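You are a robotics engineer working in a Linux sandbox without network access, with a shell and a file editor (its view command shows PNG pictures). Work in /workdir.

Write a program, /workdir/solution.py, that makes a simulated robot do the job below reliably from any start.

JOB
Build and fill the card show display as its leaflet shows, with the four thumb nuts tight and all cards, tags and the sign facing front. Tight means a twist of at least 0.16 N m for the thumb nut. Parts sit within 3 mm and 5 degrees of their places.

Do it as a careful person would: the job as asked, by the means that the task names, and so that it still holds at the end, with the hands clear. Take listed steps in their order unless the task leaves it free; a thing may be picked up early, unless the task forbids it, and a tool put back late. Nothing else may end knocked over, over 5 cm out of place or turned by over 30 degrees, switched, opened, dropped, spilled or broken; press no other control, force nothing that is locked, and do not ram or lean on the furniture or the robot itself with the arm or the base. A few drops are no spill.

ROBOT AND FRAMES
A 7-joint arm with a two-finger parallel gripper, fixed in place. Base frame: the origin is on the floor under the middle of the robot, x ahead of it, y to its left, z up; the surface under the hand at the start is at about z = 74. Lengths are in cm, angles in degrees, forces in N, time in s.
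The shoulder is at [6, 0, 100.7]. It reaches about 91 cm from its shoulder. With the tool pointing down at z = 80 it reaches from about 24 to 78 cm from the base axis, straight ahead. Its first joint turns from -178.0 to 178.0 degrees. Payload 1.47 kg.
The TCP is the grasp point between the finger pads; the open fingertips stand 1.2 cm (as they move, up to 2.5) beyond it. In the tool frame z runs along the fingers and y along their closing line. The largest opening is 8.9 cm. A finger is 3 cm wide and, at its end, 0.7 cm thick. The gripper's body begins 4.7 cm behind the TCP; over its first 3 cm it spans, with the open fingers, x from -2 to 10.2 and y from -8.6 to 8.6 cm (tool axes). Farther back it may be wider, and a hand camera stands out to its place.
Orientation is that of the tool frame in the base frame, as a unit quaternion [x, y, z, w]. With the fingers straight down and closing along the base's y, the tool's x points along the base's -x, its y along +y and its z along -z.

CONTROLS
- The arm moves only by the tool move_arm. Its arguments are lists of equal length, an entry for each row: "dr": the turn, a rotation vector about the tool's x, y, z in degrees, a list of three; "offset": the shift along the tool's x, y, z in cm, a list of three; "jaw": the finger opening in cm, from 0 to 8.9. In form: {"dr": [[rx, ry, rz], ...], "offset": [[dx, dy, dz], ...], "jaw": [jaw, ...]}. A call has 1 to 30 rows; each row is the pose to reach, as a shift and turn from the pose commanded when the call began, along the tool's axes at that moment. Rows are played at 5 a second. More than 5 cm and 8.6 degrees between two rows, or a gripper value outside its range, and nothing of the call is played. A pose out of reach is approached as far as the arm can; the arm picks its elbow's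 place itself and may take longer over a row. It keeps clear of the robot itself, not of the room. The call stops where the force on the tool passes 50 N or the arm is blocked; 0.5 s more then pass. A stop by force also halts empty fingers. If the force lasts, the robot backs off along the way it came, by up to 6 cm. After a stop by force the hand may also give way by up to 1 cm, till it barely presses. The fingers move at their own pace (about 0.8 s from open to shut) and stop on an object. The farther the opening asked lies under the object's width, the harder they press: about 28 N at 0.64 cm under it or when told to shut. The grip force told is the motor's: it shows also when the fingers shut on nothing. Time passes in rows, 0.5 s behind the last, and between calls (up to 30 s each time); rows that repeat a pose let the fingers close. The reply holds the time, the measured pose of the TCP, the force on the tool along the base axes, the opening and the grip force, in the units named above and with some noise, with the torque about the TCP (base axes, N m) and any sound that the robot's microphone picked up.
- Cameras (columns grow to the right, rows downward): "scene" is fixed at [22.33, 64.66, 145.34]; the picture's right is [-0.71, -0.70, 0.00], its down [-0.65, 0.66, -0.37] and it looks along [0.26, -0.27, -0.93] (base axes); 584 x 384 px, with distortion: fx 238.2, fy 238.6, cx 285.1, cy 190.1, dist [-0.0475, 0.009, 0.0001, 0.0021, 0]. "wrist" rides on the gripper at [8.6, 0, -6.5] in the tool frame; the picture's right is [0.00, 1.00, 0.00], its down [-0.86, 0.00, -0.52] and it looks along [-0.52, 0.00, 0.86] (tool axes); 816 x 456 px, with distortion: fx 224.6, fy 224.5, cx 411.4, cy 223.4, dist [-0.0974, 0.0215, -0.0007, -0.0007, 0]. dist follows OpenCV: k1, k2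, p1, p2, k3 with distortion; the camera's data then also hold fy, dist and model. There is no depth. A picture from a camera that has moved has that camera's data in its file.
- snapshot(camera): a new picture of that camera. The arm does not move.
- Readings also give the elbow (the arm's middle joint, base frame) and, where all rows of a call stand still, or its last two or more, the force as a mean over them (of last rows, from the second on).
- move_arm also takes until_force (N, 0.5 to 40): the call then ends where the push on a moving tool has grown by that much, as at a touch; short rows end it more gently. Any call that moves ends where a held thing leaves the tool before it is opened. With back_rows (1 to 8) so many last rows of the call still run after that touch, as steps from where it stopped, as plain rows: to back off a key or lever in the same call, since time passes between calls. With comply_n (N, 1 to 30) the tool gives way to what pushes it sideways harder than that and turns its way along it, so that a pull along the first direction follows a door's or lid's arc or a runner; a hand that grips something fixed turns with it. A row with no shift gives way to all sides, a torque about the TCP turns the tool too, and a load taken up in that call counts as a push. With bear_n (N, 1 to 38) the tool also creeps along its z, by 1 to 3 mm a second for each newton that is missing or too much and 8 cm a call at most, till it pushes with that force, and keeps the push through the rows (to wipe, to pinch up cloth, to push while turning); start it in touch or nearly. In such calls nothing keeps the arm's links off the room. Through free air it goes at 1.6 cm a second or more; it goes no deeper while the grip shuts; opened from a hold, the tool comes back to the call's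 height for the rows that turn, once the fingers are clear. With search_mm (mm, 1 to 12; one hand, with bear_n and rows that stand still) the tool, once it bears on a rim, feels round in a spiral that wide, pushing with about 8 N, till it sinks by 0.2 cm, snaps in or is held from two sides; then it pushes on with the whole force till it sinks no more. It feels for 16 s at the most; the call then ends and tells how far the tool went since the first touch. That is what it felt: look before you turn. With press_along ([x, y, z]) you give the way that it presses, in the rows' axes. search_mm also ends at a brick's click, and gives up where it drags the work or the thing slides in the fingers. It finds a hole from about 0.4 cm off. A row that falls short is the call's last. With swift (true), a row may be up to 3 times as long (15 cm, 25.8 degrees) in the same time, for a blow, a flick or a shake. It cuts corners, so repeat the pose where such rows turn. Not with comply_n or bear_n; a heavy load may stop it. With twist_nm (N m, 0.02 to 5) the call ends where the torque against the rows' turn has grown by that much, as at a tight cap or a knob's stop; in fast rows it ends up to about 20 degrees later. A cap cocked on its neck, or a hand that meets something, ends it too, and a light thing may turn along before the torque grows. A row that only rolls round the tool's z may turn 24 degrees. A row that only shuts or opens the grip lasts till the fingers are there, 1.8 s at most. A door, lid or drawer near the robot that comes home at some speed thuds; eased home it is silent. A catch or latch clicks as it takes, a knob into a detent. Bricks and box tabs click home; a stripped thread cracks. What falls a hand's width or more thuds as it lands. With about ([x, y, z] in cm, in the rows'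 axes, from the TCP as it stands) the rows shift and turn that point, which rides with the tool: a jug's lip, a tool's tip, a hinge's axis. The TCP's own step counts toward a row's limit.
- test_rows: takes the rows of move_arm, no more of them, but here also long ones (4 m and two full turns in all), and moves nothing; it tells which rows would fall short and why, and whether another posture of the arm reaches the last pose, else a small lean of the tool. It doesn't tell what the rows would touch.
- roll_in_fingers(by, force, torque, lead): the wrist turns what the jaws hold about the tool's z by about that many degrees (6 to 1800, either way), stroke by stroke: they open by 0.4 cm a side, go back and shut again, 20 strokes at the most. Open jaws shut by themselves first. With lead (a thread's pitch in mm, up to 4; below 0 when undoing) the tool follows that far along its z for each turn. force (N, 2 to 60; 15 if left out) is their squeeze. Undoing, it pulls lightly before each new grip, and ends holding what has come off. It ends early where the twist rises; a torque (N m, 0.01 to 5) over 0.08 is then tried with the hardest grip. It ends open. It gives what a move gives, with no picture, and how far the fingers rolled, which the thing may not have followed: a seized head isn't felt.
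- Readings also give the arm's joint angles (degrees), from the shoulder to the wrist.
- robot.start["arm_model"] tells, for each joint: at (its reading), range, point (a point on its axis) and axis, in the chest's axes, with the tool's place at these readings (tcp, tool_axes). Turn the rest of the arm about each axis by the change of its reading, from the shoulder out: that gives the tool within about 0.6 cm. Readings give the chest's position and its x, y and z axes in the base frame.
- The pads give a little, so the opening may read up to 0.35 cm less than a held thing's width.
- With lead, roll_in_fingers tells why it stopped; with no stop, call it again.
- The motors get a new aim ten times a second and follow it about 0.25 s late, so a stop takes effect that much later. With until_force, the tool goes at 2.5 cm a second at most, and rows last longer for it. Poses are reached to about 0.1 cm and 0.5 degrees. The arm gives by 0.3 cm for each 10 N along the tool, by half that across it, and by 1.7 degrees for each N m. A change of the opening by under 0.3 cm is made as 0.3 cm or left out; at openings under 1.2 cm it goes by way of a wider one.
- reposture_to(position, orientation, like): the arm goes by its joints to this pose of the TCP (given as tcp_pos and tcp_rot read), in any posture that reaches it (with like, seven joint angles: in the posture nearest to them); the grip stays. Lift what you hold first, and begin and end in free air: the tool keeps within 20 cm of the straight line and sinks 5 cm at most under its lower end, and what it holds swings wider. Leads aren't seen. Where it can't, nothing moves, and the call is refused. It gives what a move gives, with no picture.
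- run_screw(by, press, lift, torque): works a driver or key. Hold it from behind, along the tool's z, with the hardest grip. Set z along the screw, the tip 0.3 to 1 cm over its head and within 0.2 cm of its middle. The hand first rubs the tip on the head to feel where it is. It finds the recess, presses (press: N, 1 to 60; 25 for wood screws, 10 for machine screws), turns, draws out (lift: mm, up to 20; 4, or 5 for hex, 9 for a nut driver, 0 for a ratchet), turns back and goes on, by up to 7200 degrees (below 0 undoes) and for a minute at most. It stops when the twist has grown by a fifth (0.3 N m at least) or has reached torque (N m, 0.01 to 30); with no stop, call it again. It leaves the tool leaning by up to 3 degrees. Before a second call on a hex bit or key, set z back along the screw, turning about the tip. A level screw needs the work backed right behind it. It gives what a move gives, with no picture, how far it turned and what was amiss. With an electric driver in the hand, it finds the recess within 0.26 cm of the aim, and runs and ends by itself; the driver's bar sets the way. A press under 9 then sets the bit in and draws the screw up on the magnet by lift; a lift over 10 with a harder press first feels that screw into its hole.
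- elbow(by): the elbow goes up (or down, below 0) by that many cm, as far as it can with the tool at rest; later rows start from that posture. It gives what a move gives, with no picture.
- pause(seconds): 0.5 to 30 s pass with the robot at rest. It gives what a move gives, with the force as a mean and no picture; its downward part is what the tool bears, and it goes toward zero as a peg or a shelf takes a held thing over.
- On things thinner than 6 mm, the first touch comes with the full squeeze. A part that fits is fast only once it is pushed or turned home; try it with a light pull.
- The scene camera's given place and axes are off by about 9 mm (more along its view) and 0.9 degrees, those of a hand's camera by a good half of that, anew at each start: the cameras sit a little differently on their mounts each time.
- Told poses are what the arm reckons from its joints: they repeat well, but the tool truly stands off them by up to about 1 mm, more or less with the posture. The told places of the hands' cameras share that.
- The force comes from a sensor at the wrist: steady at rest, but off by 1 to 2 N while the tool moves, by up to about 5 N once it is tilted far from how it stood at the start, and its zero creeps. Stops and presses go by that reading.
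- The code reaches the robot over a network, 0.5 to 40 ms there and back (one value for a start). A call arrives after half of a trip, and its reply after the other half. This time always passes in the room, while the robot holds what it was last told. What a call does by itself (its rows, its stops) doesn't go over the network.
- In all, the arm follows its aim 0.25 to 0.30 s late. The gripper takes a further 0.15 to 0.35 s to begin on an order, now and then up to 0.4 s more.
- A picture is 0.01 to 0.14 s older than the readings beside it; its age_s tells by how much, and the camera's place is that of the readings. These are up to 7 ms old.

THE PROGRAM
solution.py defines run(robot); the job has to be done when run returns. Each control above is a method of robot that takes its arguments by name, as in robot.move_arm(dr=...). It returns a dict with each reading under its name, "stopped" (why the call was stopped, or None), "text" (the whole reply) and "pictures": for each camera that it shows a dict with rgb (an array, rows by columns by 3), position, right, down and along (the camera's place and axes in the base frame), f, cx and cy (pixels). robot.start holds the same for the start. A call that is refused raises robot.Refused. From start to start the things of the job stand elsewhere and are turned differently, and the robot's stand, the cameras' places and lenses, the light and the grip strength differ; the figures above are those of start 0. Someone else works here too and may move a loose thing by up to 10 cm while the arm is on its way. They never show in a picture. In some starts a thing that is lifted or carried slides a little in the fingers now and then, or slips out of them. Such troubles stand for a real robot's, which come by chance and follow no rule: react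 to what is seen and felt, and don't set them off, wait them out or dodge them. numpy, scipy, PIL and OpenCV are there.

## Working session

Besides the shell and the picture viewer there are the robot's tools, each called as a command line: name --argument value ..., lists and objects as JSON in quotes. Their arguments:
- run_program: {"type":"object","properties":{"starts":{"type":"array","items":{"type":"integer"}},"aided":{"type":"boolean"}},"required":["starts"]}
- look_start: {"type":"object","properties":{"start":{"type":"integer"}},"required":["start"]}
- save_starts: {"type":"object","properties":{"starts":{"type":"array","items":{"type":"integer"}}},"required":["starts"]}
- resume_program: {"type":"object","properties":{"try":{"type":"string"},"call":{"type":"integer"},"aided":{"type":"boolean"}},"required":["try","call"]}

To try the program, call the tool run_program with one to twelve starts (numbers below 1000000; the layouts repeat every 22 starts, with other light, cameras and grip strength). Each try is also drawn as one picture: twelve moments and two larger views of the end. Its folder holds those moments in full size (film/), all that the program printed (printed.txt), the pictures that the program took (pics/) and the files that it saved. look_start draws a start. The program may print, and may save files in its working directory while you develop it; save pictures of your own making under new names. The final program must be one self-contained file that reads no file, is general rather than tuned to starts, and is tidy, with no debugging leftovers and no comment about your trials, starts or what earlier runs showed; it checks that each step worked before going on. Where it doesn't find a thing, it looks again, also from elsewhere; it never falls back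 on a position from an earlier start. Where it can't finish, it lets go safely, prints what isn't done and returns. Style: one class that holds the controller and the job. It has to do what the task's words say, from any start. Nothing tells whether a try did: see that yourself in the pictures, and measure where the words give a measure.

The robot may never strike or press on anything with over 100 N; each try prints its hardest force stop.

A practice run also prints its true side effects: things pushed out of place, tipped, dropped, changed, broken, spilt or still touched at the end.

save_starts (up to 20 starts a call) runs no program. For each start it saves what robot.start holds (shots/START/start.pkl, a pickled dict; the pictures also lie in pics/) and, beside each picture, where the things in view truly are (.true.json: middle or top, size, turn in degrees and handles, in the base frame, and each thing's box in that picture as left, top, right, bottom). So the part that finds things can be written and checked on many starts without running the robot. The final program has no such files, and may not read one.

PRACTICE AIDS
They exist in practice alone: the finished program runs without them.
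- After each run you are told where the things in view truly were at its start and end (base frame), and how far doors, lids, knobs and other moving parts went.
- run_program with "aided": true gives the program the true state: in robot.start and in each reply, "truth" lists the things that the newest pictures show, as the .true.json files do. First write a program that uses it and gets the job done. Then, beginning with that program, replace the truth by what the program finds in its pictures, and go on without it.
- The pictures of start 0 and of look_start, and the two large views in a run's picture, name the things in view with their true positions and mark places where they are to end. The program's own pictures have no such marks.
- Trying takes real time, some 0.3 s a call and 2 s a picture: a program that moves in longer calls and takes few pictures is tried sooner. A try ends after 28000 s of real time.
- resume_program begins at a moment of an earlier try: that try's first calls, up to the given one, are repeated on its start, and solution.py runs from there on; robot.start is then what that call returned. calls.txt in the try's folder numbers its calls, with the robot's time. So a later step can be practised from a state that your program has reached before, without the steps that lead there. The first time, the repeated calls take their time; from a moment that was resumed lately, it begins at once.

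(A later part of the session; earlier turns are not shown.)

```bash
cd /workdir; cat src/30_motion.py src/40_vision.py
```

```text
    # ------------------------------------------------------------------ the arm

    def read_arm(self, start):
        """Takes the arm's joints and axes from its model."""
        model, chest = start["arm_model"], np.eye(4)
        chest[:3, :3], chest[:3, 3] = np.transpose(start["chest axes"]), start["chest position"]
        self.rest_angles = np.array(model["at"], float)
        self.joint_points = self.carry(chest, np.array(model["point"], float))
        self.joint_axes = np.array(model["axis"], float) @ chest[:3, :3].T
        self.joint_axes /= norm(self.joint_axes, axis=1)[:, None]
        tool = self.pose(*model["tcp"])
        tool[:3, :3] = Rotation.from_matrix(np.transpose(model["tool_axes"])).as_matrix()
        self.rest_tool = chest @ tool
        self.shoulder = self.joint_points[1]
        wrist = self.carry(inv(self.rest_tool), self.joint_points[5])
        self.wrist_back, self.wrist_aside = -wrist[2], norm(wrist[:2])

    def forward(self, angles):
        """The tool's pose at these joint angles, and its change per radian of each joint."""
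        turns = Rotation.from_rotvec(self.joint_axes * (angles - self.rest_angles)[:, None],
                                     degrees=True).as_matrix()
        chain, points, axes = np.eye(4), [], []
        for turn, point, axis in zip(turns, self.joint_points, self.joint_axes):
            points.append(self.carry(chain, point))
            axes.append(chain[:3, :3] @ axis)
            link = np.eye(4)
            link[:3, :3], link[:3, 3] = turn, point - turn @ point
            chain = chain @ link
        tool, axes = chain @ self.rest_tool, np.array(axes)
        return tool, np.vstack([np.cross(axes, tool[:3, 3] - np.array(points)).T, 30.0 * axes.T])

    def posture(self, tool):
        """Joint angles for a tool pose with the elbow up, or None."""
        if self.stretch(tool) > ARM_SPAN:
            return None
        angles = np.array([self.bearing(tool), 12.0, 0.0, 105.0, 0.0, 80.0, self.wrist_roll(tool)])
        ease = np.array([1.0, 1.0, 0.05, 1.0, 1.0, 1.0, 1.0])
        for _ in range(60):
            reached, slopes = self.forward(angles)
            turn = Rotation.from_matrix(tool[:3, :3] @ reached[:3, :3].T).as_rotvec()
            miss = np.r_[tool[:3, 3] - reached[:3, 3], 30.0 * turn]
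            if norm(miss) < 0.05:
                return self.wrap(angles)
            slopes = slopes * ease
            step = np.degrees(ease * (slopes.T @ np.linalg.solve(slopes @ slopes.T + np.eye(6), miss)))
            angles = angles + step * min(1.0, 15.0 / np.abs(step).max())
            angles[3] = np.clip(angles[3], 30.0, 175.0)
        return None

    def stretch(self, tool):
        """How far the wrist is from the shoulder at a tool pose."""
        x, y, z = (self.shoulder - tool[:3, 3]) @ tool[:3, :3]
        return np.hypot(np.hypot(x, y) - self.wrist_aside, z + self.wrist_back)

    def bearing(self, pose):
        x, y = pose[:2, 3] - self.shoulder[:2]
        return np.degrees(np.arctan2(y, x))

    def distance(self, pose):
        return norm(pose[:2, 3] - self.shoulder[:2])

    def around(self, bearing, distance, height):
        angle = np.radians(bearing)
        return np.r_[self.shoulder[:2] + distance * np.array([np.cos(angle), np.sin(angle)]), height]

    def wrist_roll(self, tool):
        """About what the last joint reads at a tool pose; it is 0 with the camera facing in."""
        return self.wrap(self.bearing(tool) - self.heading_of(tool) - 180.0)

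    def within_reach(self, tool, span=ARM_SPAN - 0.5):
        """The pose, drawn in toward the robot as far as the arm needs."""
        inward = -(self.around(self.bearing(tool), 1.0, 0.0) - self.around(0.0, 0.0, 0.0))
        while self.stretch(tool) > span and self.distance(tool) > 25.0:
            tool = self.shifted(tool, 0.25 * inward)
        return tool

    # ------------------------------------------------------------------ motion

    def tool(self):
        pose = self.pose(*self.now["tcp_pos"])
        pose[:3, :3] = Rotation.from_quat(self.now["tcp_rot"]).as_matrix()
        return pose

    def opening(self):
        return self.now["gripper_width"]

    def call(self, control, **arguments):
        """Uses one of the robot's controls and keeps its readings."""
        try:
            reply = getattr(self.robot, control)(**arguments)
        except self.robot.Refused as refusal:
            raise RuntimeError(f"{control} was refused: {refusal}") from refusal
        if "tcp_pos" in reply:
            self.now = reply
        if control not in ("move_arm", "pause", "snapshot"):
            self.aim = self.tool()
        return reply

    def rows(self, steps, **options):
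        """Plays rows of a shift and a turn; tells whether something stopped them.

        The joints stick a little, so the commanded pose (aim) is reckoned from the rows and only
        drawn part of the way toward each reading.
        """
        steps = np.asarray(steps, float)
        reply = self.call("move_arm", offset=steps[:, :3].tolist(), dr=steps[:, 3:].tolist(),
                          jaw=[float(self.jaw)] * len(steps), **options)
        self.aim = self.aim @ self.twists(steps[-1])
        lag = self.between(self.aim, self.tool())
        lost = reply["stopped"] or norm(lag[:3]) > 0.25 or norm(lag[3:]) > 1.0
        self.aim = self.aim @ self.twists(lag * (1.0 if lost else 0.35))
        if self.held is not None and (self.opening() < self.width / 2 or "left the tool" in (reply["stopped"] or "")):
            self.held.pose, self.lost, self.held = self.tool() @ self.grip, self.held, None
            raise RuntimeError("it slipped out of the fingers")
        return bool(reply["stopped"])

    def follow(self, way, **options):
        """Moves through closely spaced poses; tells whether something stopped the arm."""
        way = list(way) + [way[-1]]
        while way:
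            start, steps = self.aim, []
            while way and len(steps) < 30:
                step = self.between(start, way[0])
                last = steps[-1] if steps else np.zeros(6)
                if steps and norm(step[3:]) > 150.0:
                    break
                excess = max(norm((step - last)[:3]) / 4.5, norm((step - last)[3:]) / 8.2)
                if excess > 1.0:
                    step = last + (step - last) / np.ceil(excess)
                else:
                    way.pop(0)
                steps.append(step)
            if self.rows(steps, **options):
                return True
            if way and norm(self.between(self.tool(), start @ self.twists(steps[-1]))[:3]) > 5.0:
                return True
        return False

    def straight(self, start, goal, pace=2.0):
        step = self.between(start, goal)
        count = int(np.ceil(max(norm(step[:3]) / pace, norm(step[3:]) / 6.0, 1.0)))
        return list(start @ self.twists(np.outer(np.arange(1, count + 1) / count, step)))

    def move(self, goal, pace=2.0, **options):
        return self.follow(self.straight(self.aim, goal, pace), **options)

    def home_in(self, goal, shift=0.07, turn=0.35):
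        """Moves a short way through free air, till the tool reads close to its goal."""
        for _ in range(4):
            miss = self.between(self.tool(), goal)
            if norm(miss[:3]) < shift and norm(miss[3:]) < turn:
                return
            if self.move(goal, until_force=7.0):
                raise RuntimeError("the hand met something")
        if norm(self.between(self.tool(), goal)[:3]) > 0.4:
            self.unreached.append(goal)
            raise RuntimeError("the arm doesn't reach its goal")

    def slide(self, shift, pace, **options):
        return self.move(self.shifted(self.aim, shift), pace, **options)

    def set_jaw(self, opening):
        self.jaw = opening
        self.rows(np.zeros((2, 6)))

    def load(self):
        return None if self.held is None else (self.held.shape.boxes, self.grip)

    def arc(self, start, goal, turn):
        """Poses round the robot from start to goal while the heading changes by turn.

        A hand that leans steeply is put upright for the turn.
        """
        if max(self.lean(start), self.lean(goal)) > STEEP and abs(turn) > 30.0:
            first, last = (self.hand(p[:3, 3], self.heading_of(p)) for p in (start, goal))
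            return self.straight(start, first) + self.arc(first, last, turn) + self.straight(last, goal)
        ends = np.array([[self.bearing(p), self.distance(p), p[2, 3]] for p in (start, goal)])
        heading = self.heading_of(start)
        lean = self.pose(yaw=-heading) @ self.shifted(start, -start[:3, 3])
        last_lean = self.pose(yaw=-heading - turn) @ self.shifted(goal, -goal[:3, 3])
        tip = self.between(lean, last_lean)
        length = norm((ends[1] - ends[0]) * [np.radians(ends[:, 1].max()), 1.0, 1.0])
        count = int(np.ceil(max(length / 3.0, (abs(turn) + norm(tip)) / 7.0, 1.0)))
        return [self.pose(*self.around(*(ends[0] + part * (ends[1] - ends[0]))), heading + part * turn)
                @ lean @ self.twists(part * tip) for part in np.arange(1, count + 1) / count]

    def route(self, goal):
        """The simplest way to goal that keeps the hand and its load clear of the known things."""
        start, angles = self.aim, self.posture(goal)
        if angles is None:
            raise RuntimeError("a place is out of reach")
        rolls = [joint + self.wrap(self.wrist_roll(tool) - joint)
                 for tool, joint in ((start, self.now["joint angles"][6]), (goal, angles[6]))]
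        turn = self.bearing(goal) - self.bearing(start) - (rolls[1] - rolls[0])
        opening = max(self.jaw, self.opening())
        end_gaps = self.clearance([start, goal], opening, self.load())
        options = itertools.product((0.0, 4.0, 9.0, 14.0, 20.0, 26.0), *[(0.0, 7.0, -7.0, 14.0, -14.0)] * 2)
        best = None
        for rise, *asides in sorted(options, key=lambda o: o[0] + 1.5 * (abs(o[1]) + abs(o[2]))):
            height = max(start[2, 3], goal[2, 3]) + rise
            if height > 122.0 and rise:
                continue
            first, last = [self.shifted(tool, aside * self.pose(yaw=self.heading_of(tool))[:3, 0])
                           for tool, aside in zip((start, goal), asides)]
            stops = [start, first] + [self.shifted(p, (height - p[2, 3]) * Z) for p in (first, last)]
            stops = [start] + [self.within_reach(p, ARM_SPAN) for p in stops[1:] + [last]] + [goal]
            way = []
            for leg, (a, b) in enumerate(zip(stops, stops[1:])):
                if leg == 2:
                    way += self.arc(a, b, turn)
                elif norm(a - b) > 0.01:
                    way += self.straight(a, b, 2.5) + [b] * (leg < 2)
            way = [self.within_reach(p, ARM_SPAN) for p in way]
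            points = np.array([p[:3, 3] for p in way])
            wanted = np.minimum.reduce([np.full(len(way), 2.0)] + [
                gap - 0.15 + 0.1 * norm(points - tool[:3, 3], axis=1)
                for gap, tool in zip(end_gaps, (start, goal))])
            gaps = self.clearance(way, opening, self.load())
            lack = (wanted - gaps).max()
            if lack <= 0.0:
                return way
            if gaps.min() > min(0.5, end_gaps.min() - 0.15) and (best is None or lack < best[0]):
                best = lack, way
        if best is None:
            raise RuntimeError("no free way to the next place")
        return best[1]

    def travel(self, goal):
        if self.follow(self.route(goal)):
            raise RuntimeError("the arm was stopped on its way")
        self.home_in(goal, 0.25, 1.0)

    def unwind(self, bearing):
        """Puts the arm in its plain elbow-up posture, high above the table."""
        start = self.tool()
        self.move(self.within_reach(self.shifted(start, max(0.0, SURVEY_HEIGHT - start[2, 3]) * Z)), 3.0)
        goal = self.hand(self.around(bearing, 50.0, SURVEY_HEIGHT), bearing + 180.0, 20.0)
        self.call("reposture_to", position=goal[:3, 3].tolist(), like=self.posture(goal).tolist(),
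                  orientation=Rotation.from_matrix(goal[:3, :3]).as_quat().tolist())

    # ------------------------------------------------------------------ pictures

    def look(self):
        """A picture of the hand camera, taken at rest."""
        self.call("pause", seconds=0.5)
        return self.make_view(self.call("snapshot", camera="wrist")["pictures"]["wrist"])

    def make_view(self, picture):
        """A picture with its camera, its noise level and the hand as it then stood."""
        told = self.pose(*picture["position"])
        told[:3, :3] = Rotation.from_matrix(
            np.transpose([picture[axis] for axis in ("right", "down", "along")])).as_matrix()
        image = cv2.GaussianBlur(np.asarray(picture["rgb"], np.float32), (0, 0), 0.6)
        grain = np.median(norm(image[1:, ::4] - image[:-1, ::4], axis=2))
        return SimpleNamespace(
            told=told, image=image, faint=max(4.0, 2.2 * grain), edge_maps={},
            focal=np.array([picture["f"], picture.get("fy", picture["f"])]),
            middle=np.array([picture["cx"], picture["cy"]]) - 0.5, dist=picture.get("dist", np.zeros(5)),
            tool=self.tool(), opening=self.opening(), held=self.held, grip=self.grip)

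    def camera(self, view):
        return view.told @ self.mount_error

    def project(self, view, points):
        """Pixels of points; those beside or behind the camera land far outside the picture."""
        local = self.carry(inv(self.camera(view)), points)
        depth = np.maximum(local[..., 2], 1e-6)
        x, y = local[..., 0] / depth, local[..., 1] / depth
        k1, k2, p1, p2, k3 = view.dist
        r2 = np.minimum(x * x + y * y, 5.0)
        scale = 1.0 + r2 * (k1 + r2 * (k2 + r2 * k3))
        bent = np.stack([x * scale + 2 * p1 * x * y + p2 * (r2 + 2 * x * x),
                         y * scale + p1 * (r2 + 2 * y * y) + 2 * p2 * x * y], -1)
        return np.where((r2 < 5.0)[..., None], bent * view.focal + view.middle, -1e4)

    @staticmethod
    def sample(image, pixels):
        pixels = np.asarray(pixels, np.float32)
        return cv2.remap(image, pixels[..., 0], pixels[..., 1], cv2.INTER_LINEAR)

    def hidden(self, view, points, thing):
        """Which points the hand, the thing itself or other known things hide."""
        placed = [(self.hand_boxes(view.opening)[:-1], view.tool), (thing.shape.boxes, thing.pose)]
        placed += [(t.shape.boxes, view.tool @ view.grip if t is view.held else t.pose)
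                   for t in self.things if all(t is not own for own in (thing, self.lost, *thing.members))]
        middle, axes, half = self.solids(placed)
        half = half - 0.03
        half[:len(placed[0][0])] += [0.15, 0.06, 0.15]
        eye = np.einsum("bki,bk->bi", axes, self.camera(view)[:3, 3] - middle)[:, None]
        rays = (points[None] - middle[:, None]) @ axes - eye
        rays[np.abs(rays) < 1e-9] = 1e-9
        near, far = (-half[:, None] - eye) / rays, (half[:, None] - eye) / rays
        enter, leave = np.minimum(near, far).max(2), np.maximum(near, far).min(2)
        return ((enter < leave) & (enter < 1.0) & (enter > 0.0)).any(0)

    def seen_edges(self, thing, view):
        """A thing's edge samples that a view shows: points, pixels, normals and bright sides."""
        eye = self.carry(inv(thing.pose), self.camera(view)[:3, 3])
        edges = [thing.shape.edges]
        for *foot, height, radius in thing.shape.posts:
            toward = (eye - foot) * [1.0, 1.0, 0.0]
            span = max(norm(toward), 1.01 * radius)
            toward, cosine = toward / span, radius / span
            for side in (1.0, -1.0):
                rim = foot + radius * (cosine * toward
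                                       + side * np.sqrt(1 - cosine ** 2) * np.cross(Z, toward))
                edges.append(self.line(rim, rim + height * Z, toward, -toward, (9.0, 9.0)))
        edges = np.vstack(edges)
        sight = eye - edges[:, :3]
        span = norm(sight, axis=1)
        facing = np.c_[(sight * edges[:, 6:9]).sum(1), (sight * edges[:, 9:12]).sum(1)] / span[:, None]
        thin = (facing * edges[:, 12:14]).min(1) * view.focal[0] / span < 2.5
        endwise = np.abs((sight * edges[:, 3:6]).sum(1)) / span > 0.985
        edges = edges[(facing.max(1) > 0.02) & ~((facing.min(1) > 0.0) & thin) & ~endwise]
        points = self.carry(thing.pose, edges[:, :3])
        pixels = self.project(view, points)
        keep = ((pixels > 4.0) & (pixels < np.array(view.image.shape[1::-1]) - 5.0)).all(1)
        if thing.shape.boxes is not None:
            keep[keep] = ~self.hidden(view, points[keep], thing)
        edges, points, pixels = edges[keep], points[keep], pixels[keep]
        along = self.project(view, points + 0.01 * edges[:, 3:6] @ thing.pose[:3, :3].T) - pixels
        normals = along[:, ::-1] * [-1.0, 1.0] / np.maximum(norm(along, axis=1), 1e-9)[:, None]
        outward = self.project(view, points + 0.01 * edges[:, 9:12] @ thing.pose[:3, :3].T) - pixels
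        return points, pixels, normals, -np.sign((outward * normals).sum(1)) * edges[:, 14]

    def nearest_edges(self, view, pixels, normals, bright, radius):
        """How far along each normal the picture has an edge, and that edge's contrast."""
        steps = np.arange(-radius - 1.0, radius + 1.01, 0.25)
        lines = pixels[:, None] + steps[None, :, None] * normals[:, None]
        along = (normals[:, ::-1] * [-1.0, 1.0])[:, None]
        profiles = sum(self.sample(view.image, lines + k * along) for k in (-1.0, 0.0, 1.0)) / 3.0
        slopes, steps = profiles[:, 4:] - profiles[:, :-4], steps[2:-2]
        contrast = norm(slopes, axis=2) * (slopes.sum(2) * bright[:, None] >= 0.0)
        inner = contrast[:, 1:-1]
        peaks = inner * ((inner >= contrast[:, 2:]) & (inner > contrast[:, :-2]))
        best = (np.sqrt(peaks) * np.exp(-0.85 * (steps[1:-1] / radius) ** 2)).argmax(1)
        index = np.arange(len(best))
        before, peak, after = (contrast[index, best + k] for k in range(3))
        nudge = np.clip(0.5 * (before - after) / np.minimum(before - 2 * peak + after, -1e-6), -0.5, 0.5)
        return steps[best + 1] + 0.25 * nudge, peaks[index, best]

    @staticmethod
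    def edge_field(image, faint, blur):
        """Edge strength (at most 1) and doubled edge direction, as two channels."""
        gx, gy = (cv2.Sobel(image, cv2.CV_32F, *order, scale=0.125) for order in ((1, 0), (0, 1)))
        xx, yy, xy = (cv2.GaussianBlur(product.sum(2), (0, 0), 0.7) for product in (gx * gx, gy * gy, gx * gy))
        field = np.dstack([xx - yy, 2 * xy]) / (xx + yy + (1.5 * faint) ** 2)[..., None]
        return cv2.GaussianBlur(field.astype(np.float32), (0, 0), blur)

    # ------------------------------------------------------------------ fitting

    def sweep(self, thing, views, reach, count, about=None, blur=1.0):
        """Moves a thing to the best pose on a grid of shifts and turns of the frame about."""
        about = thing.pose if about is None else about
        grid = [np.linspace(-r, r, n) if r else [0.0] for r, n in zip(reach, count)]
        steps = np.stack(np.meshgrid(*grid, indexing="ij"), -1).reshape(-1, 6)
        moves = about @ self.twists(steps) @ inv(about)
        score, total = np.zeros(len(moves)), 1
        for view in views:
            points, _, normals, _ = self.seen_edges(thing, view)
            skip = 1 + len(points) // 150
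            points, normals = points[::skip], normals[::skip]
            if blur not in view.edge_maps:
                view.edge_maps[blur] = self.edge_field(view.image, view.faint, blur)
            doubled = np.c_[normals[:, 0] ** 2 - normals[:, 1] ** 2, 2 * normals.prod(1)]
            total += len(points)
            for first in range(0, len(moves) * bool(len(points)), 2000):
                part = moves[first:first + 2000]
                moved = points @ part[:, :3, :3].transpose(0, 2, 1) + part[:, None, :3, 3]
                found = self.sample(view.edge_maps[blur], self.project(view, moved))
                score[first:first + 2000] += (found * doubled).sum((1, 2))
        score = score / total - 0.01 * norm(steps / np.maximum(reach, 1e-6), axis=1)
        thing.pose = moves[score.argmax()] @ thing.pose

    def fit(self, thing, views, spread, about=None, radii=(2.5, 1.5, 1.5), calibrate=False):
        """Fits a thing's pose to its edges; spread is how far it may be off in the frame about.

        With calibrate, the camera's place on its mount is fitted along, at last to the fingers too.
        """
        about = thing.pose.copy() if about is None else about
        spread = np.r_[spread, [0.5] * 3 * calibrate, [0.3] * 3 * calibrate]
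        first_pose, first_error, state = thing.pose, self.mount_error, np.zeros(len(spread))
        for radius in radii:
            slopes, misses, weights = [np.zeros((0, len(state)))], [[]], [[]]
            subjects = [(thing, view) for view in views]
            subjects += [(self.fingers(view), view) for view in views if calibrate and radius < 4.5]
            for subject, view in subjects:
                points, pixels, normals, bright = self.seen_edges(subject, view)
                if not len(points):
                    continue
                offsets, contrast = self.nearest_edges(view, pixels, normals, bright, radius)
                pull = np.stack([((self.project(view, points + 0.01 * axis) - pixels) * normals).sum(1)
                                 for axis in (X, Y, Z)], 1) / 0.01
                columns = []
                for frame, sign in [(about, subject is thing)] + [(self.camera(view), -1.0)] * calibrate:
                    local, arm = sign * pull @ frame[:3, :3], self.carry(inv(frame), points)
                    columns += [local, np.radians(np.cross(arm, local))]
                slopes.append(np.hstack(columns))
                misses.append(offsets)
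                weights.append((contrast > view.faint) * np.minimum(1.0, contrast / 25.0)
                               / (0.6 if subject is thing else 0.3) ** 2)
            slopes, misses, weights = np.vstack(slopes), np.hstack(misses), np.hstack(weights)
            step = np.zeros(len(state))
            for softness in (0.6, 0.35, 0.25):
                trust = weights / (1.0 + ((misses - slopes @ step) / (softness * radius)) ** 2)
                step = np.linalg.solve(slopes.T @ (slopes * trust[:, None]) + np.diag(spread ** -2.0),
                                       slopes.T @ (trust * misses) - state / spread ** 2)
            state += step
            thing.pose = about @ self.twists(state[:6]) @ inv(about) @ first_pose
            if calibrate:
                self.mount_error = first_error @ self.twists(state[6:])
        return self.support(thing, views)

    def support(self, thing, views, crosswise=False):
        """The share of a thing's visible edges that the pictures bear out.

        With crosswise, only the edges count that fix the thing along its length.
        """
        if crosswise:
            edges, thing = thing.shape.edges, self.probe(thing)
            thing.shape = SimpleNamespace(**{**vars(thing.shape), "edges": edges[np.abs(edges[:, 3]) < 0.7]})
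        found, total = 0.0, 0
        for view in views:
            points, pixels, normals, bright = self.seen_edges(thing, view)
            if len(points):
                offsets, contrast = self.nearest_edges(view, pixels, normals, bright, 1.5)
                _, other = self.nearest_edges(view, pixels, normals[:, ::-1] * [-1.0, 1.0], 0.0 * bright, 0.5)
                found += ((np.abs(offsets) < 0.8) & (contrast > np.maximum(view.faint, 1.5 * other))).sum()
                total += len(points)
        return found / max(total, 5 if crosswise else 20)

    def spots(self, shape, foot, views, middle, radius, turns, cell, count):
        """The likeliest poses of a shape that stands at height foot, from its tops' edges."""
        level = shape.edges[np.abs(shape.edges[:, 5]) < 0.1]
        tops = {top: level[np.abs(level[:, 2] - top) < 0.01]
                for top in (shape.boxes[0, 1, 2], shape.boxes[:, 1, 2].max())}
        tops = {top: edges for top, edges in tops.items() if len(edges)}
        size = fft.next_fast_len(int(2 * (radius + norm(level[:, :2], axis=1).max()) / cell) + 2)
        ticks = (np.arange(2 * size) - size - 0.5) * cell / 2
        spectra = {}
        for (number, view), top in itertools.product(enumerate(views), tops):
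            pixels = self.project(view, np.stack(np.broadcast_arrays(
                middle[0] + ticks[None], middle[1] + ticks[:, None], foot + top), -1))
            inside = self.sample(np.ones(view.image.shape[:2], np.float32), pixels) > 0.99
            field = self.edge_field(self.sample(view.image, pixels), view.faint, 1.2)
            field *= cv2.erode(inside.astype(np.uint8), np.ones((9, 9), np.uint8))[..., None]
            field = cv2.resize(field, (size, size), interpolation=cv2.INTER_AREA)
            spectra[number, top] = fft.fft2(field[..., 0] + 1j * field[..., 1])
        best, best_turn = np.full((size, size), -1.0), np.zeros((size, size))
        for turn in turns:
            turned, templates = self.pose(yaw=turn)[:2, :2].T, {}
            for top, edges in tops.items():
                cells = np.rint(edges[:, :2] @ turned / cell).astype(int) % size
                template = np.zeros((size, size), np.complex64)
                np.add.at(template, (cells[:, 1], cells[:, 0]), -((edges[:, 3:5] @ turned) @ [1, 1j]) ** 2)
                templates[top] = np.conj(fft.fft2(template))
            for number in range(len(views)):
                score = fft.ifft2(sum(spectra[number, top] * templates[top] for top in tops)).real
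                best_turn[score > best] = turn
                best = np.maximum(best, score)
        ticks = (np.arange(size) - size / 2) * cell
        best[np.hypot(ticks[None], ticks[:, None]) > radius] = -1.0
        poses = []
        for _ in range(count):
            row, column = np.unravel_index(best.argmax(), best.shape)
            poses.append(self.pose(middle[0] + ticks[column], middle[1] + ticks[row], foot,
                                   best_turn[row, column]))
            best[np.hypot(ticks[None] - ticks[column], ticks[:, None] - ticks[row]) < 5 * cell] = -1.0
        return poses

    def settle(self, thing, views, slack=0.6, turn=3.0):
        """Refits an upright thing that is within slack and turn of where it is thought to be."""
        count = 2 * int(np.ceil(slack / 0.15)) + 1
        self.sweep(thing, views, (slack, slack, 0, 0, 0, turn), (count, count, 1, 1, 1, 2 * int(turn) + 1))
        return self.fit(thing, views, (0.3, 0.3, 0.04, 0.1, 0.1, 2.0))
```

```bash
cd /workdir; cat src/50_find.py src/55_lost.py
```

```text
    # ------------------------------------------------------------------ finding things

    def overhead(self, bearing, distance=50.0):
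        return self.hand(self.around(bearing, distance, SURVEY_HEIGHT), bearing + 180.0, 25.0)

    def survey(self, shift=0.0):
        """Pictures of the whole table from above."""
        views = []
        for bearing in (25.0, 70.0, -20.0):
            self.travel(self.overhead(bearing + shift, 50.0 - abs(shift) / 3.0))
            views.append(self.look())
        return views

    def best_view(self, thing, views):
        return max(views, key=lambda view: len(self.seen_edges(thing, view)[0])
                   / norm(self.camera(view)[:3, 3] - thing.pose[:3, 3]))

    def holder_slots(self, kind):
        """The tray whose holders take a kind of part, and the parts' poses on it."""
        return ("kit tray" if kind == "side" else "card tray",
                [self.pose(x, y, TRAY_TOP, 90.0 * (kind == "side")) for x, y in HOLDERS.get(kind, [])])

    def stock(self, station):
        """The parts that stand in a tray's holders at first."""
        return [self.new_thing(kind, station.pose @ slot) for kind in HOLDERS
                for tray, slots in [self.holder_slots(kind)] for slot in slots if tray == station.kind]

    def locate(self, whole, views, middle, radius):
        """The pose of the plinth or a tray with all it carries, or None."""
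        found = []

        def weigh(pose):
            whole.pose = pose
            view = self.best_view(whole, views)
            self.settle(whole, [view], 0.9)
            found.append((self.fit(whole, [view], (0.5, 0.5, 0.5, 0.7, 0.7, 2.0)), len(found), whole.pose))

        others = [self.named[kind] for kind in STATIONS if kind in self.named and kind != whole.kind]
        for pose in self.spots(whole.shape, self.table, views, middle, radius, range(0, 360, 4), 0.4, 6):
            if all(norm(pose[:2, 3] - other.pose[:2, 3]) > 18.0 for other in others):
                weigh(pose)
                weigh(pose @ self.pose(yaw=180.0))
        if found and whole.kind == "card tray":
            likeliest = max(found)[2]
            for slots in (-2, -1, 1, 2):
                weigh(likeliest @ self.pose(y=4.6 * slots))
        self.log("station", whole.kind, np.sort([f[0] for f in found])[::-1][:5])
        if not found or max(found)[0] < (0.7 if len(whole.members) == 1 else 0.5):
            return None
        return self.level(max(found)[2], self.table)

    def search(self, station):
        """Finds the plinth or a tray anew, first close by where it was and then farther out."""
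        self.log("SEARCH", station.name)
        point = station.pose[:3, 3]
        for radius, distance, turns in ((14.0, 32.0, (-60.0, 60.0)), (30.0, 38.0, (0.0, 120.0, -120.0))):
            views = [self.view_of(point, distance, turn, 10.0) for turn in turns]
            pose = self.locate(self.group(station, self.carried(station)), views, point, radius)
            if pose is not None:
                return self.relocate(station, pose)
        raise RuntimeError(f"the {station.name} can't be found")

    def level(self, pose, height):
        return self.pose(*pose[:2, 3], height, self.yaw_of(pose))

    def find_leaflet(self, views):
        """The leaflet leans back behind the work; it matters as an obstacle."""
        trays = [self.named[kind].pose for kind in ("card tray", "kit tray")]
        middle, row = (trays[0][:3, 3] + trays[1][:3, 3]) / 2, trays[1][:3, 3] - trays[0][:3, 3]
        behind = self.pose(*middle, np.degrees(np.arctan2(row[1], row[0]))) @ self.pose(y=17.0)
        for shift in (0.0, 20.0, -20.0):
            views = views + (self.survey(shift) if shift else [])
            leaflet = self.new_thing("leaflet", behind @ self.pose(roll=-LEAFLET_LEAN))
            self.sweep(leaflet, views, (24.0, 14.0, 0, 0, 0, 24.0), (49, 29, 1, 1, 1, 17), behind, 2.5)
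            foot = self.level(leaflet.pose, self.table)
            self.sweep(leaflet, views, (1.5, 1.5, 0, 0, 0, 3.0), (11, 11, 1, 1, 1, 7), foot)
            if self.fit(leaflet, views, (1.0, 1.0, 0.3, 3.0, 0.3, 2.0), foot) > 0.35:
                break
        self.log("leaflet", self.support(leaflet, views), self.between(behind, leaflet.pose))
        return leaflet

    def vantage(self, point, distance, turn=0.0, tilt=20.0):
        """A free tool pose whose camera looks at point; with turn 0 it faces the robot."""
        tool = self.hand(point, self.bearing(self.pose(*point)) + 180.0 + turn, tilt)
        camera = tool @ self.mount
        tool = self.within_reach(self.shifted(tool, point - distance * camera[:3, 2] - camera[:3, 3]))
        while self.distance(tool) < 26.0 or self.stretch(tool) < ARM_FOLD:
            tool = self.shifted(tool, 0.05 * (tool[:3, 3] - self.shoulder) * [1.0, 1.0, 0.0])
        while tool[2, 3] < SURVEY_HEIGHT and self.clearance([tool], self.jaw, self.load())[0] < 3.0:
            tool = self.within_reach(self.shifted(tool, Z))
        return tool

    def view_of(self, point, distance, turn=0.0, tilt=20.0):
        self.travel(self.vantage(point, distance, turn, tilt))
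        return self.look()

    def sights(self, thing, count):
        """Pictures of a thing from some directions, all different, that show much of it."""
        point, options = self.carry(thing.pose, thing.shape.boxes.mean((0, 1))), []
        for turn, tilt in itertools.product(range(-135, 136, 15), (0.0, 25.0)):
            tool = self.vantage(point, 17.0 + SIZES[thing.kind][2] / 2, turn, tilt)
            view = SimpleNamespace(**{**vars(self.view), "told": tool @ self.mount, "tool": tool, "opening": self.jaw})
            sight = view.told[:3, 3] - point
            options.append((len(self.seen_edges(thing, view)[0]) / norm(sight), turn, sight / norm(sight), tool))
        chosen = []
        for option in sorted(options, key=lambda option: -option[0]):
            if len(chosen) < count and all(norm(option[2] - other[2]) > 0.3 for other in chosen):
                chosen.append(option)
        views = []
        for *_, tool in sorted(chosen, key=lambda option: option[1]):
            self.travel(tool)
            views.append(self.look())
        return views

    def calibrate(self, overviews):
        """Finds how the camera sits on its mount, from views of the plinth from all sides."""
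        plinth, spread = self.named["plinth"], (1.0, 1.0, 0.05, 0.1, 0.1, 2.0)
        for _ in range(3):
            views = [self.view_of(plinth.pose[:3, 3], *angle) for angle in (
                (24.0, -125.0, 15.0), (21.0, -45.0, 0.0), (27.0, 45.0, 32.0), (22.0, 125.0, 10.0))]
            self.mount_error = np.eye(4)
            self.settle(plinth, views[-1:], 1.5)
            plinth.pose = self.level(plinth.pose, self.table)
            self.fit(plinth, views, spread, radii=(12.0, 8.0, 5.0, 3.0, 2.0, 1.5), calibrate=True)
            self.fit(plinth, views + overviews, spread, radii=(4.0, 4.0, 3.0, 2.0, 1.5, 1.5), calibrate=True)
            supports = [self.support(plinth, [view]) for view in views + [self.best_view(plinth, overviews)]]
            self.log("calibrate", np.array(supports), self.between(np.eye(4), self.mount_error), plinth.pose[:3, 3])
            if np.median(supports) > 0.75 and min(supports) > 0.5:
                self.table = plinth.pose[2, 3]
                for thing in self.standing(plinth):
                    thing.pose = self.shifted(thing.pose, (self.table - TABLE) * Z)
                return
            self.search(plinth)
            overviews = self.survey()
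        raise RuntimeError("the camera can't be calibrated on the plinth")

    def is_new(self, part, known):
        """Whether a part that is seen is other than all of some known things."""
        alike = [(thing.shape.boxes, thing.pose) for thing in known if thing.kind == part.kind]
        return not alike or self.room(part, [part.pose], alike)[0] > -min(SIZES[part.kind]) / 3.0

    def loose_parts(self, kind, views, middle, radius, count, roll=0.0):
        """The rails or nuts that lie about middle, rolled over that far, best first."""
        lying, found = self.stood(kind, roll=roll), []
        shape = self.joined([(self.shapes[kind], lying)])
        turns, cell = (range(0, 180, 3), 0.3) if kind == "rail" else ([0.0], 0.15)
        for foot in (self.table + TRAY_TOP, self.table):
            for pose in self.spots(shape, foot, views, middle, radius, turns, cell, 2 * count + 2):
                thing = self.new_thing(kind, pose @ lying)
                found.append((self.refit(thing, views, rough=True), len(found), thing))
        parts = []
        self.log("loose", kind, np.sort([f[0] for f in found])[::-1][:12])
        for support, _, thing in sorted(found, reverse=True):
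            if kind == "nut" and abs(thing.pose[2, 3] - self.ground(thing.pose)) > 0.4:
                continue
            if support > 0.55 and self.is_new(thing, parts + self.standing()):
                parts.append(thing)
        return parts[:count]

    def ground(self, pose):
        """The height of the tray or the table under a pose."""
        for kind in ("kit tray", "card tray"):
            if (np.abs(self.between(self.named[kind].pose, pose)[:2]) < (12.0, 15.0)).all():
                return self.table + TRAY_TOP
        return self.table

    def refit(self, thing, views, rough=False):
        """Fits a loose part anew; a rail may lie askew on the tray's rim."""
        if thing.kind == "rail" and thing.carrier is None:
            top = thing.pose @ self.pose(z=2.2)
            if rough:
                self.sweep(thing, views, (0.6, 0.6, 0.6, 0, 3.0, 2.0), (5, 7, 5, 1, 5, 5), top)
                self.sweep(thing, views, (0, 0.2, 0.2, 15.0, 0, 0), (1, 5, 5, 11, 1, 1), thing.pose @ self.pose(z=2.2))
            return self.fit(thing, views, (0.4, 0.4, 0.3, 5.0, 1.5, 2.0) if rough else (0.3, 0.3, 0.1, 1.0, 0.3, 1.0),
                            radii=(3.0, 2.5, 1.5, 1.5))
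        if thing.kind == "rail" or thing.kind == "nut" and thing.pose[2, 2] > 0.99:
            return self.settle(thing, views, 0.6 if rough else 0.3, 0.0 if thing.kind == "nut" else 2.0)
        return self.fit(thing, views, (0.1, 0.1, 0.03, 0.3, 0.3, 1.0),
                        self.pose(*self.carry(thing.pose, self.weight_point(thing))))

    def colour(self, thing, views):
        """The colour along a card's or a tag's top and upper rim."""
        length, thickness, height = SIZES[thing.kind]
        points = self.carry(thing.pose, np.array([(x * length, y * thickness, height - drop)
                                                  for x in np.linspace(-0.4, 0.4, 9)
                                                  for y, drop in ((0.0, 0.0), (-0.5, 0.2))]))
        return np.median(np.vstack([self.sample(view.image, self.project(view, points[None]))[0]
                                    for view in views]), axis=0)

    def name_by_colour(self, views):
        for kind in ("card", "tag"):
            parts = [t for t in self.things if t.kind == kind]
            names = [name for name in COLOURS if name.endswith(kind)]
            seen, known = np.array([self.colour(p, views) for p in parts]), np.array([COLOURS[n] for n in names])
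            for i, j in zip(*linear_sum_assignment(norm(self.hue(seen)[:, None] - self.hue(known), axis=2))):
                parts[i].name = names[j]
            self.log("colours", [p.name for p in parts])

    def take_stock(self, kind):
        """Looks at a tray from close by."""
        tray = self.named[kind]
        for _ in range(3):
            views = [self.view_of(tray.pose[:3, 3] + 3.0 * Z, 31.0, turn, 10.0) for turn in (-65.0, 65.0)]
            if self.align(tray, views, 1.2):
                return views
            self.search(tray)
        raise RuntimeError(f"the {kind} isn't where it is seen")

    def align(self, station, views, slack=0.45):
        """Refits the plinth or a tray with what stands firm on it; tells whether it is where it was."""
        self.relocate(station, self.level(station.pose, self.table))
        whole = self.group(station, [part for part in self.carried(station)
                                     if station.kind != "plinth" or part.kind in ("side", "rail", "nut")])
        self.settle(whole, views, slack, 2.0)
        support = self.fit(whole, views, (0.2, 0.2, 0.1, 0.1, 0.1, 1.0), radii=(1.5, 1.5))
        self.log("  align", station.name, support, self.support(whole, views, True), self.between(station.pose, whole.pose))
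        if support > 0.45:
            self.relocate(station, whole.pose)
        return support > 0.45

    def explore(self):
        """Finds the plinth, the trays and every part."""
        self.things, self.named, self.table, self.mount_error = [], {}, TABLE, np.eye(4)
        self.unwind(25.0)
        for shift in (0.0, 20.0, -20.0):
            views = self.survey(shift)
            for kind in [kind for kind in STATIONS if kind not in self.named]:
                station = self.new_thing(kind, np.eye(4))
                station.pose = self.locate(self.group(station, self.stock(station)), views,
                                           self.around(30.0, 28.0, 0.0), 72.0)
                if station.pose is not None:
                    self.add_thing(station, kind)
            if len(self.named) == 3:
                break
        else:
            raise RuntimeError("the plinth and the two trays weren't all found")
        for kind in ("card tray", "kit tray"):
            for part in self.stock(self.named[kind]):
                self.add_thing(part).carrier = self.named[kind]
        self.add_thing(self.find_leaflet(views))
        self.calibrate(views)
        self.name_by_colour(self.take_stock("card tray"))
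        views = self.take_stock("kit tray")
        for kind, count in (("rail", 2), ("nut", 4)):
            for part in self.loose_parts(kind, views, self.named["kit tray"].pose[:3, 3], 24.0, count):
                self.add_thing(part)
                self.log(kind, self.support(part, views), self.between(self.named["kit tray"].pose, part.pose), part.pose[:3, 3])

    # ------------------------------------------------------------------ finding a part that fell

    @staticmethod
    def hue(colours):
        """Colours without their brightness."""
        logs = np.log(np.asarray(colours, np.float32) + 20.0)
        return logs - logs.mean(-1, keepdims=True)

    def clues(self, part, view):
        """A view's edge field and how like the part's each pixel's colour is, known things left out."""
        colour = COLOURS[part.kind if part.kind in COLOURS else part.name]
        unlike = (norm(self.hue(view.image) - self.hue(colour), axis=2) / (0.09 + 0.2 * norm(self.hue(colour)))) ** 2
        unlike += (np.log((view.image.mean(2) + 20.0) / (np.mean(colour) + 20.0)) / 0.8) ** 2
        alike, strange = np.exp(-unlike / 2).astype(np.float32), np.ones(unlike.shape, np.float32)
        for thing in self.standing() + [self.fingers(view)]:
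            _, pixels, normals, _ = self.seen_edges(thing, view)
            along = 4.0 * normals[:, ::-1] * [-1.0, 1.0]
            cv2.polylines(strange, list(np.rint(np.stack([pixels - along, pixels + along], 1)).astype(np.int32)),
                          False, 0.25, 2)
            if len(pixels) and thing.shape is part.shape and part.kind not in FLAT:
                cv2.fillConvexPoly(alike, cv2.convexHull(np.rint(pixels).astype(np.int32)), 0.0)
        return np.dstack([self.edge_field(view.image, view.faint, 0.5) * strange[..., None], alike])

    def heights(self, points, part, cell=0.2):
        """The height of whatever, other than a part, is known to lie under each of some points."""
        low = points.reshape(-1, 3).min(0)[:2]
        cells = np.rint((points[..., :2] - low) / cell).astype(int)
        chart = np.full(cells.reshape(-1, 2).max(0)[::-1] + 1, self.table, np.float32)
        signs = np.array(list(itertools.product((-1.0, 1.0), repeat=3)))
        boxes = self.solids([(t.shape.boxes, t.pose) for t in self.standing(part) if t.kind != "leaflet"])
        corners = [middle + (signs * half) @ axes.T for middle, axes, half in zip(*boxes)]
        for box in sorted(corners, key=lambda box: box[:, 2].max()):
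            outline = cv2.convexHull(np.rint((box[:, :2] - low) / cell).astype(np.int32))
            cv2.fillConvexPoly(chart, outline, float(box[:, 2].max()))
        return chart[cells[..., 1], cells[..., 0]]

    def guesses(self, part, spread, count):
        """Random poses in which a part may have come to rest; most parts fall over their foot."""
        dice, middle = self.dice, self.weight_point(part)
        rolls = np.choose(dice.integers(4, size=count), [
            dice.normal(0.0, 12.0, count), dice.uniform(-180.0, 180.0, count),
            dice.normal(95.0, 15.0, count), dice.normal(-95.0, 15.0, count)])
        if part.kind in LYING:
            rolls = dice.choice(LYING[part.kind], count)
        wild = dice.random((2, count)) < (1.0 if part.kind == "nut" else 0.25)
        yaws = self.yaw_of(part.pose) + np.where(wild[0], dice.uniform(-180.0, 180.0, count),
                                                 dice.normal(0.0, 6.0, count))
        pitches = dice.normal(0.0, 3.0, count) * (1.0 + 3.0 * wild[1]) * (part.kind != "nut")
        poses = np.tile(np.eye(4), (count, 1, 1))
        poses[:, :3, :3] = Rotation.from_euler("ZYX", np.c_[yaws, pitches, rolls], degrees=True).as_matrix()
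        poses[:, :3, 3] = self.carry(part.pose, middle) - poses[:, :3, :3] @ middle
        poses[:, :2, 3] += dice.normal(0.0, spread, (count, 2)) * dice.choice((0.3, 1.0), (count, 1))
        outline = part.shape.edges[::1 + len(part.shape.edges) // 50, :3]
        points = outline @ poses[:, :3, :3].transpose(0, 2, 1) + poses[:, None, :3, 3]
        sunk = (np.abs(rolls) < 12.0) * dice.uniform(-0.7, 1.3, count).clip(0.0, 1.0)
        poses[:, 2, 3] += (self.heights(points, part) - points[..., 2]).max(1) - sunk * HOLDER_DEPTH.get(part.kind, 0.0)
        return poses

    def likeness(self, part, poses, views, fields, samples):
        """How well each of many poses of a part meets the edge fields of some views."""
        edges = part.shape.edges[self.dice.permutation(len(part.shape.edges))[:samples]].astype(np.float32)
        scores = []
        for some in np.array_split(poses, 1 + len(poses) // 4000):
            turns = some[:, :3, :3].transpose(0, 2, 1)
            points, along = edges[:, :3] @ turns + some[:, None, :3, 3], edges[:, 3:6] @ turns
            inner = points - 0.17 * (edges[:, 6:9] + edges[:, 9:12]) @ turns
            found = total = 0.0
            for view, field in zip(views, fields):
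                camera = self.camera(view)
                sight = (turns @ (camera[:3, 3] - some[:, :3, 3])[..., None])[..., 0]
                facing = np.maximum(*(sight @ edges[:, face].T for face in (slice(6, 9), slice(9, 12)))) > 0.0
                local, run = (points - camera[:3, 3]) @ camera[:3, :3], along @ camera[:3, :3]
                u, v = (run[..., i] * local[..., 2] - local[..., i] * run[..., 2] for i in (0, 1))
                seen = self.sample(field, self.project(view, points))
                edge = (seen[..., 0] * (v * v - u * u) - seen[..., 1] * 2 * u * v) / (u * u + v * v + 1e-6)
                alike = self.sample(field, self.project(view, inner))[..., 2]
                found += (facing * (edge * (0.25 + 0.75 * alike) + (0.5 if part.kind == "nut" else 0.1) * alike)).sum(1)
                total += facing.sum(1)
            scores.append(found / np.maximum(total, 1))
        return np.concatenate(scores)

    def likely_poses(self, part, views, clues, spread):
        """The best few of many guessed poses, each of which has climbed toward the pictures."""
        poses = np.vstack([part.pose[None], self.guesses(part, spread, 60000)])
        middle = self.weight_point(part)
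        freedom = np.repeat([1.0, 140.0 / max(SIZES[part.kind])], 3)
        if part.kind == "nut":
            freedom[2:5] = 0.0
        for blur, keep, brood, step in ((3.0, 1500, 1, 0.0), (2.5, 600, 14, 0.35), (2.0, 250, 24, 0.25),
                                        (1.5, 100, 40, 0.15), (1.0, 60, 60, 0.1), (1.0, 30, 60, 0.05)):
            fields = [cv2.GaussianBlur(field, (0, 0), blur) for field in clues]
            steps = self.dice.normal(0.0, step, (len(poses), brood, 6)) * freedom
            steps[:, 0] = 0.0
            moves = self.twists(steps.reshape(-1, 6)).reshape(-1, brood, 4, 4)
            places = (poses[:, :3, :3] @ middle + poses[:, :3, 3])[:, None] + steps[..., :3]
            poses = moves @ poses[:, None]
            poses[..., :3, 3] = places - poses[..., :3, :3] @ middle
            scores = self.likeness(part, poses.reshape(-1, 4, 4), views, fields, 80 if step else 40).reshape(-1, brood)
            order = np.argsort(-scores.max(1))
            best = order, scores.argmax(1)[order]
            sorts = np.rint(np.c_[places[best] / 0.7, 2.5 * poses[best][:, :3, 2]])
            first = np.sort(np.unique(sorts, axis=0, return_index=True)[1])[:keep]
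            poses = poses[best][first]
        return list(poses)

    def likeliest(self, part, views, spread, hints):
        """The score, the support and a stand-in at the pose that the pictures bear out best."""
        clues, found = [self.clues(part, view) for view in views], []
        fields = [cv2.GaussianBlur(field, (0, 0), 1.0) for field in clues]
        middle, tilt = self.weight_point(part), 2.5 if part.kind == "nut" else 5.0
        for pose in hints + [part.pose] + self.likely_poses(part, views, clues, spread):
            probe = self.probe(part)
            probe.pose = pose
            support = self.fit(probe, views, (0.3, 0.3, 0.2, tilt, tilt, 6.0),
                               self.pose(*self.carry(pose, middle)), (3.0, 2.0, 1.5, 1.5))
            if self.is_new(probe, self.standing()):
                score = support + self.likeness(part, probe.pose[None], views, fields, 200)[0]
                found.append((score + 0.03 * probe.pose[2, 2], support, probe))
        self.log("  likeliest", *["%.2f/%.2f/%d" % (f[0], f[1], np.degrees(np.arccos(f[2].pose[2, 2]))) for f in sorted(found, key=lambda f: -f[0])[:5]])
        return max(found, key=lambda option: option[0], default=(0.0, 0.0, part))

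    def bedded(self, part, pose):
        """The pose, tipped a little till the part rests on what lies under it, if that is near."""
        middle, outline = self.weight_point(part), part.shape.edges[:, :3]
        levers = np.array([norm(np.cross(axis, outline - middle), axis=1).max() for axis in (X, Y, Z)])
        tips = self.dice.normal(0.0, 0.2, (3000, 3)) * self.dice.random((3000, 1))
        turns = Rotation.from_rotvec((tips / levers) @ pose[:3, :3].T * [1.0, 1.0, 0.0]).as_matrix() @ pose[:3, :3]
        points = self.carry(pose, middle) + (outline - middle) @ turns.transpose(0, 2, 1)
        rises = (self.heights(points, part, 0.1) - points[..., 2]).max(1)
        best = np.argmin(rises + 0.15 * norm(tips, axis=1))
        if abs(rises[best]) > 0.3:
            return pose
        bedded = np.eye(4)
        bedded[:3] = np.c_[turns[best], self.carry(pose, middle) - turns[best] @ middle + rises[best] * Z]
        return bedded

    def misprint(self, probe, views):
        """How badly a rail's slots, or the print on a flat part's faces, agree with its pose."""
        if probe.kind == "rail":
            return (0.4 - self.support(probe, views)) * sum(len(self.seen_edges(probe, view)[0]) for view in views)
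        length, thickness, height = SIZES[probe.kind]
        levels, total = np.linspace(0.08, 0.92, 15), 0.0
        for view in views:
            sight = self.carry(inv(probe.pose), self.camera(view)[:3, 3]) - height / 2 * Z
            points = self.carry(probe.pose, np.stack(np.broadcast_arrays(
                np.linspace(-0.35, 0.35, 40) * length, np.sign(sight[1]) * thickness / 2,
                levels[:, None] * height), -1))
            shown = ~self.hidden(view, points.reshape(-1, 3), probe).reshape(len(levels), -1).any(1)
            grey = np.log(self.sample(view.image, self.project(view, points)).mean(2) + 10.0)
            ink = np.minimum(1.0, (grey - cv2.blur(grey, (15, 1))).std(1) / 0.08)
            low, high = PRINT[probe.kind][int(sight[1] > 0.0)]
            total += (shown * (ink - (low < levels) * (levels < high)) ** 2).mean() * (sight[1] / norm(sight)) ** 2
        return total

    def turned_right(self, part, pose, views):
        """Of the poses with the same outline, the one that the print and the former pose speak for."""
        if part.kind == "nut":
            return pose @ self.pose(yaw=np.degrees(np.arctan2(-pose[2, 0], pose[2, 1])))
        if part.kind == "side":
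            return pose
        middle, options = self.pose(z=SIZES[part.kind][2] / 2), []
        for yaw, roll in itertools.product((0.0, 180.0), repeat=2):
            probe = self.probe(part)
            probe.pose = pose @ middle @ self.pose(yaw=yaw, roll=roll) @ inv(middle)
            kept = (probe.pose[:3, :3] * part.pose[:3, :3]).sum(0)
            bonus = kept @ (0.03, 0.0, 0.015) + 0.25 * (kept.min() > 0.85)
            options.append((self.misprint(probe, views) - bonus, probe.pose))
        self.log("  print", np.array([option[0] for option in options]))
        return min(options, key=lambda option: option[0])[1]

    def free_slots(self, kind, part):
        """The tray with a kind's holders, and the slots in it that hold nothing but this part."""
        name, slots = self.holder_slots(kind)
        tray = self.named[name]
        return tray, [slot for slot in slots
                      if all(norm((tray.pose @ slot - t.pose)[:3, 3]) > 1.5 for t in self.standing(part))]

    def sits_in(self, part, seat):
        x, y, z = self.between(seat, part.pose)[:3]
        along, up = (seat[:3, :3].T @ part.pose[:3, axis] for axis in (0, 2))
        return (np.hypot(x, y) < 0.4 and -0.4 < z < HOME.get(part.kind, 0.3) and up[2] > 0.985
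                and (part.kind == "nut" or along[0] > 0.998))

    def find_lost(self, step):
        """Finds the part that isn't where it was: in its seat, in a holder or wherever it fell."""
        part, finds, self.jaw = self.lost, [], OPEN
        point = np.r_[part.pose[:2, 3], self.table + 1.0 + SIZES[part.kind][2] / 2]
        self.log("LOST", part.name or part.kind, point)
        for distance, spread, turns in ((26.0, 5.0, (-110.0, 0.0, 110.0)), (40.0, 14.0, (-135.0, -45.0, 45.0, 135.0))):
            views = [self.view_of(point, distance, turn, 10.0) for turn in turns]
            for station in map(self.named.get, STATIONS):
                if norm(station.pose[:2, 3] - point[:2]) < 22.0 and not self.align(station, views, 1.2):
                    self.search(station)
            tray, slots = self.free_slots(part.kind, part)
            hints = [self.seat(step)] + [tray.pose @ slot for slot in slots]
            for roll in {"rail": LYING["rail"], "nut": (0.0,)}.get(part.kind, ()):
                hints += [t.pose for t in self.loose_parts(part.kind, views, point, 12.0 + 2.0 * spread, 1, roll)]
            *_, probe = self.likeliest(part, views, spread, hints)
            close = self.sights(probe, 3)
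            finds.append((*self.likeliest(probe, close, 0.7, hints), close + views))
            if finds[-1][0] > 0.98:
                break
        score, support, probe, views = max(finds, key=lambda find: find[0])
        if score < 0.8 or support < 0.5:
            raise RuntimeError("it can't be found")
        part.pose = self.turned_right(part, self.bedded(part, probe.pose), views)
        part.name, part.carrier, self.lost = None if part.kind in COLOURS else part.name, None, None
        self.log("  found", support, int(np.degrees(np.arccos(part.pose[2, 2]))), self.chk(part))
        for slot, yaw in itertools.product(slots, (0.0, 180.0)):
            if self.sits_in(part, tray.pose @ slot @ self.pose(yaw=yaw)):
                part.pose, part.carrier = tray.pose @ slot @ self.pose(yaw=yaw), tray
        if any(self.sits_in(part, seat) for seat in self.twins(part.kind, self.seat(step))):
            self.take_as_placed(part, step)
```

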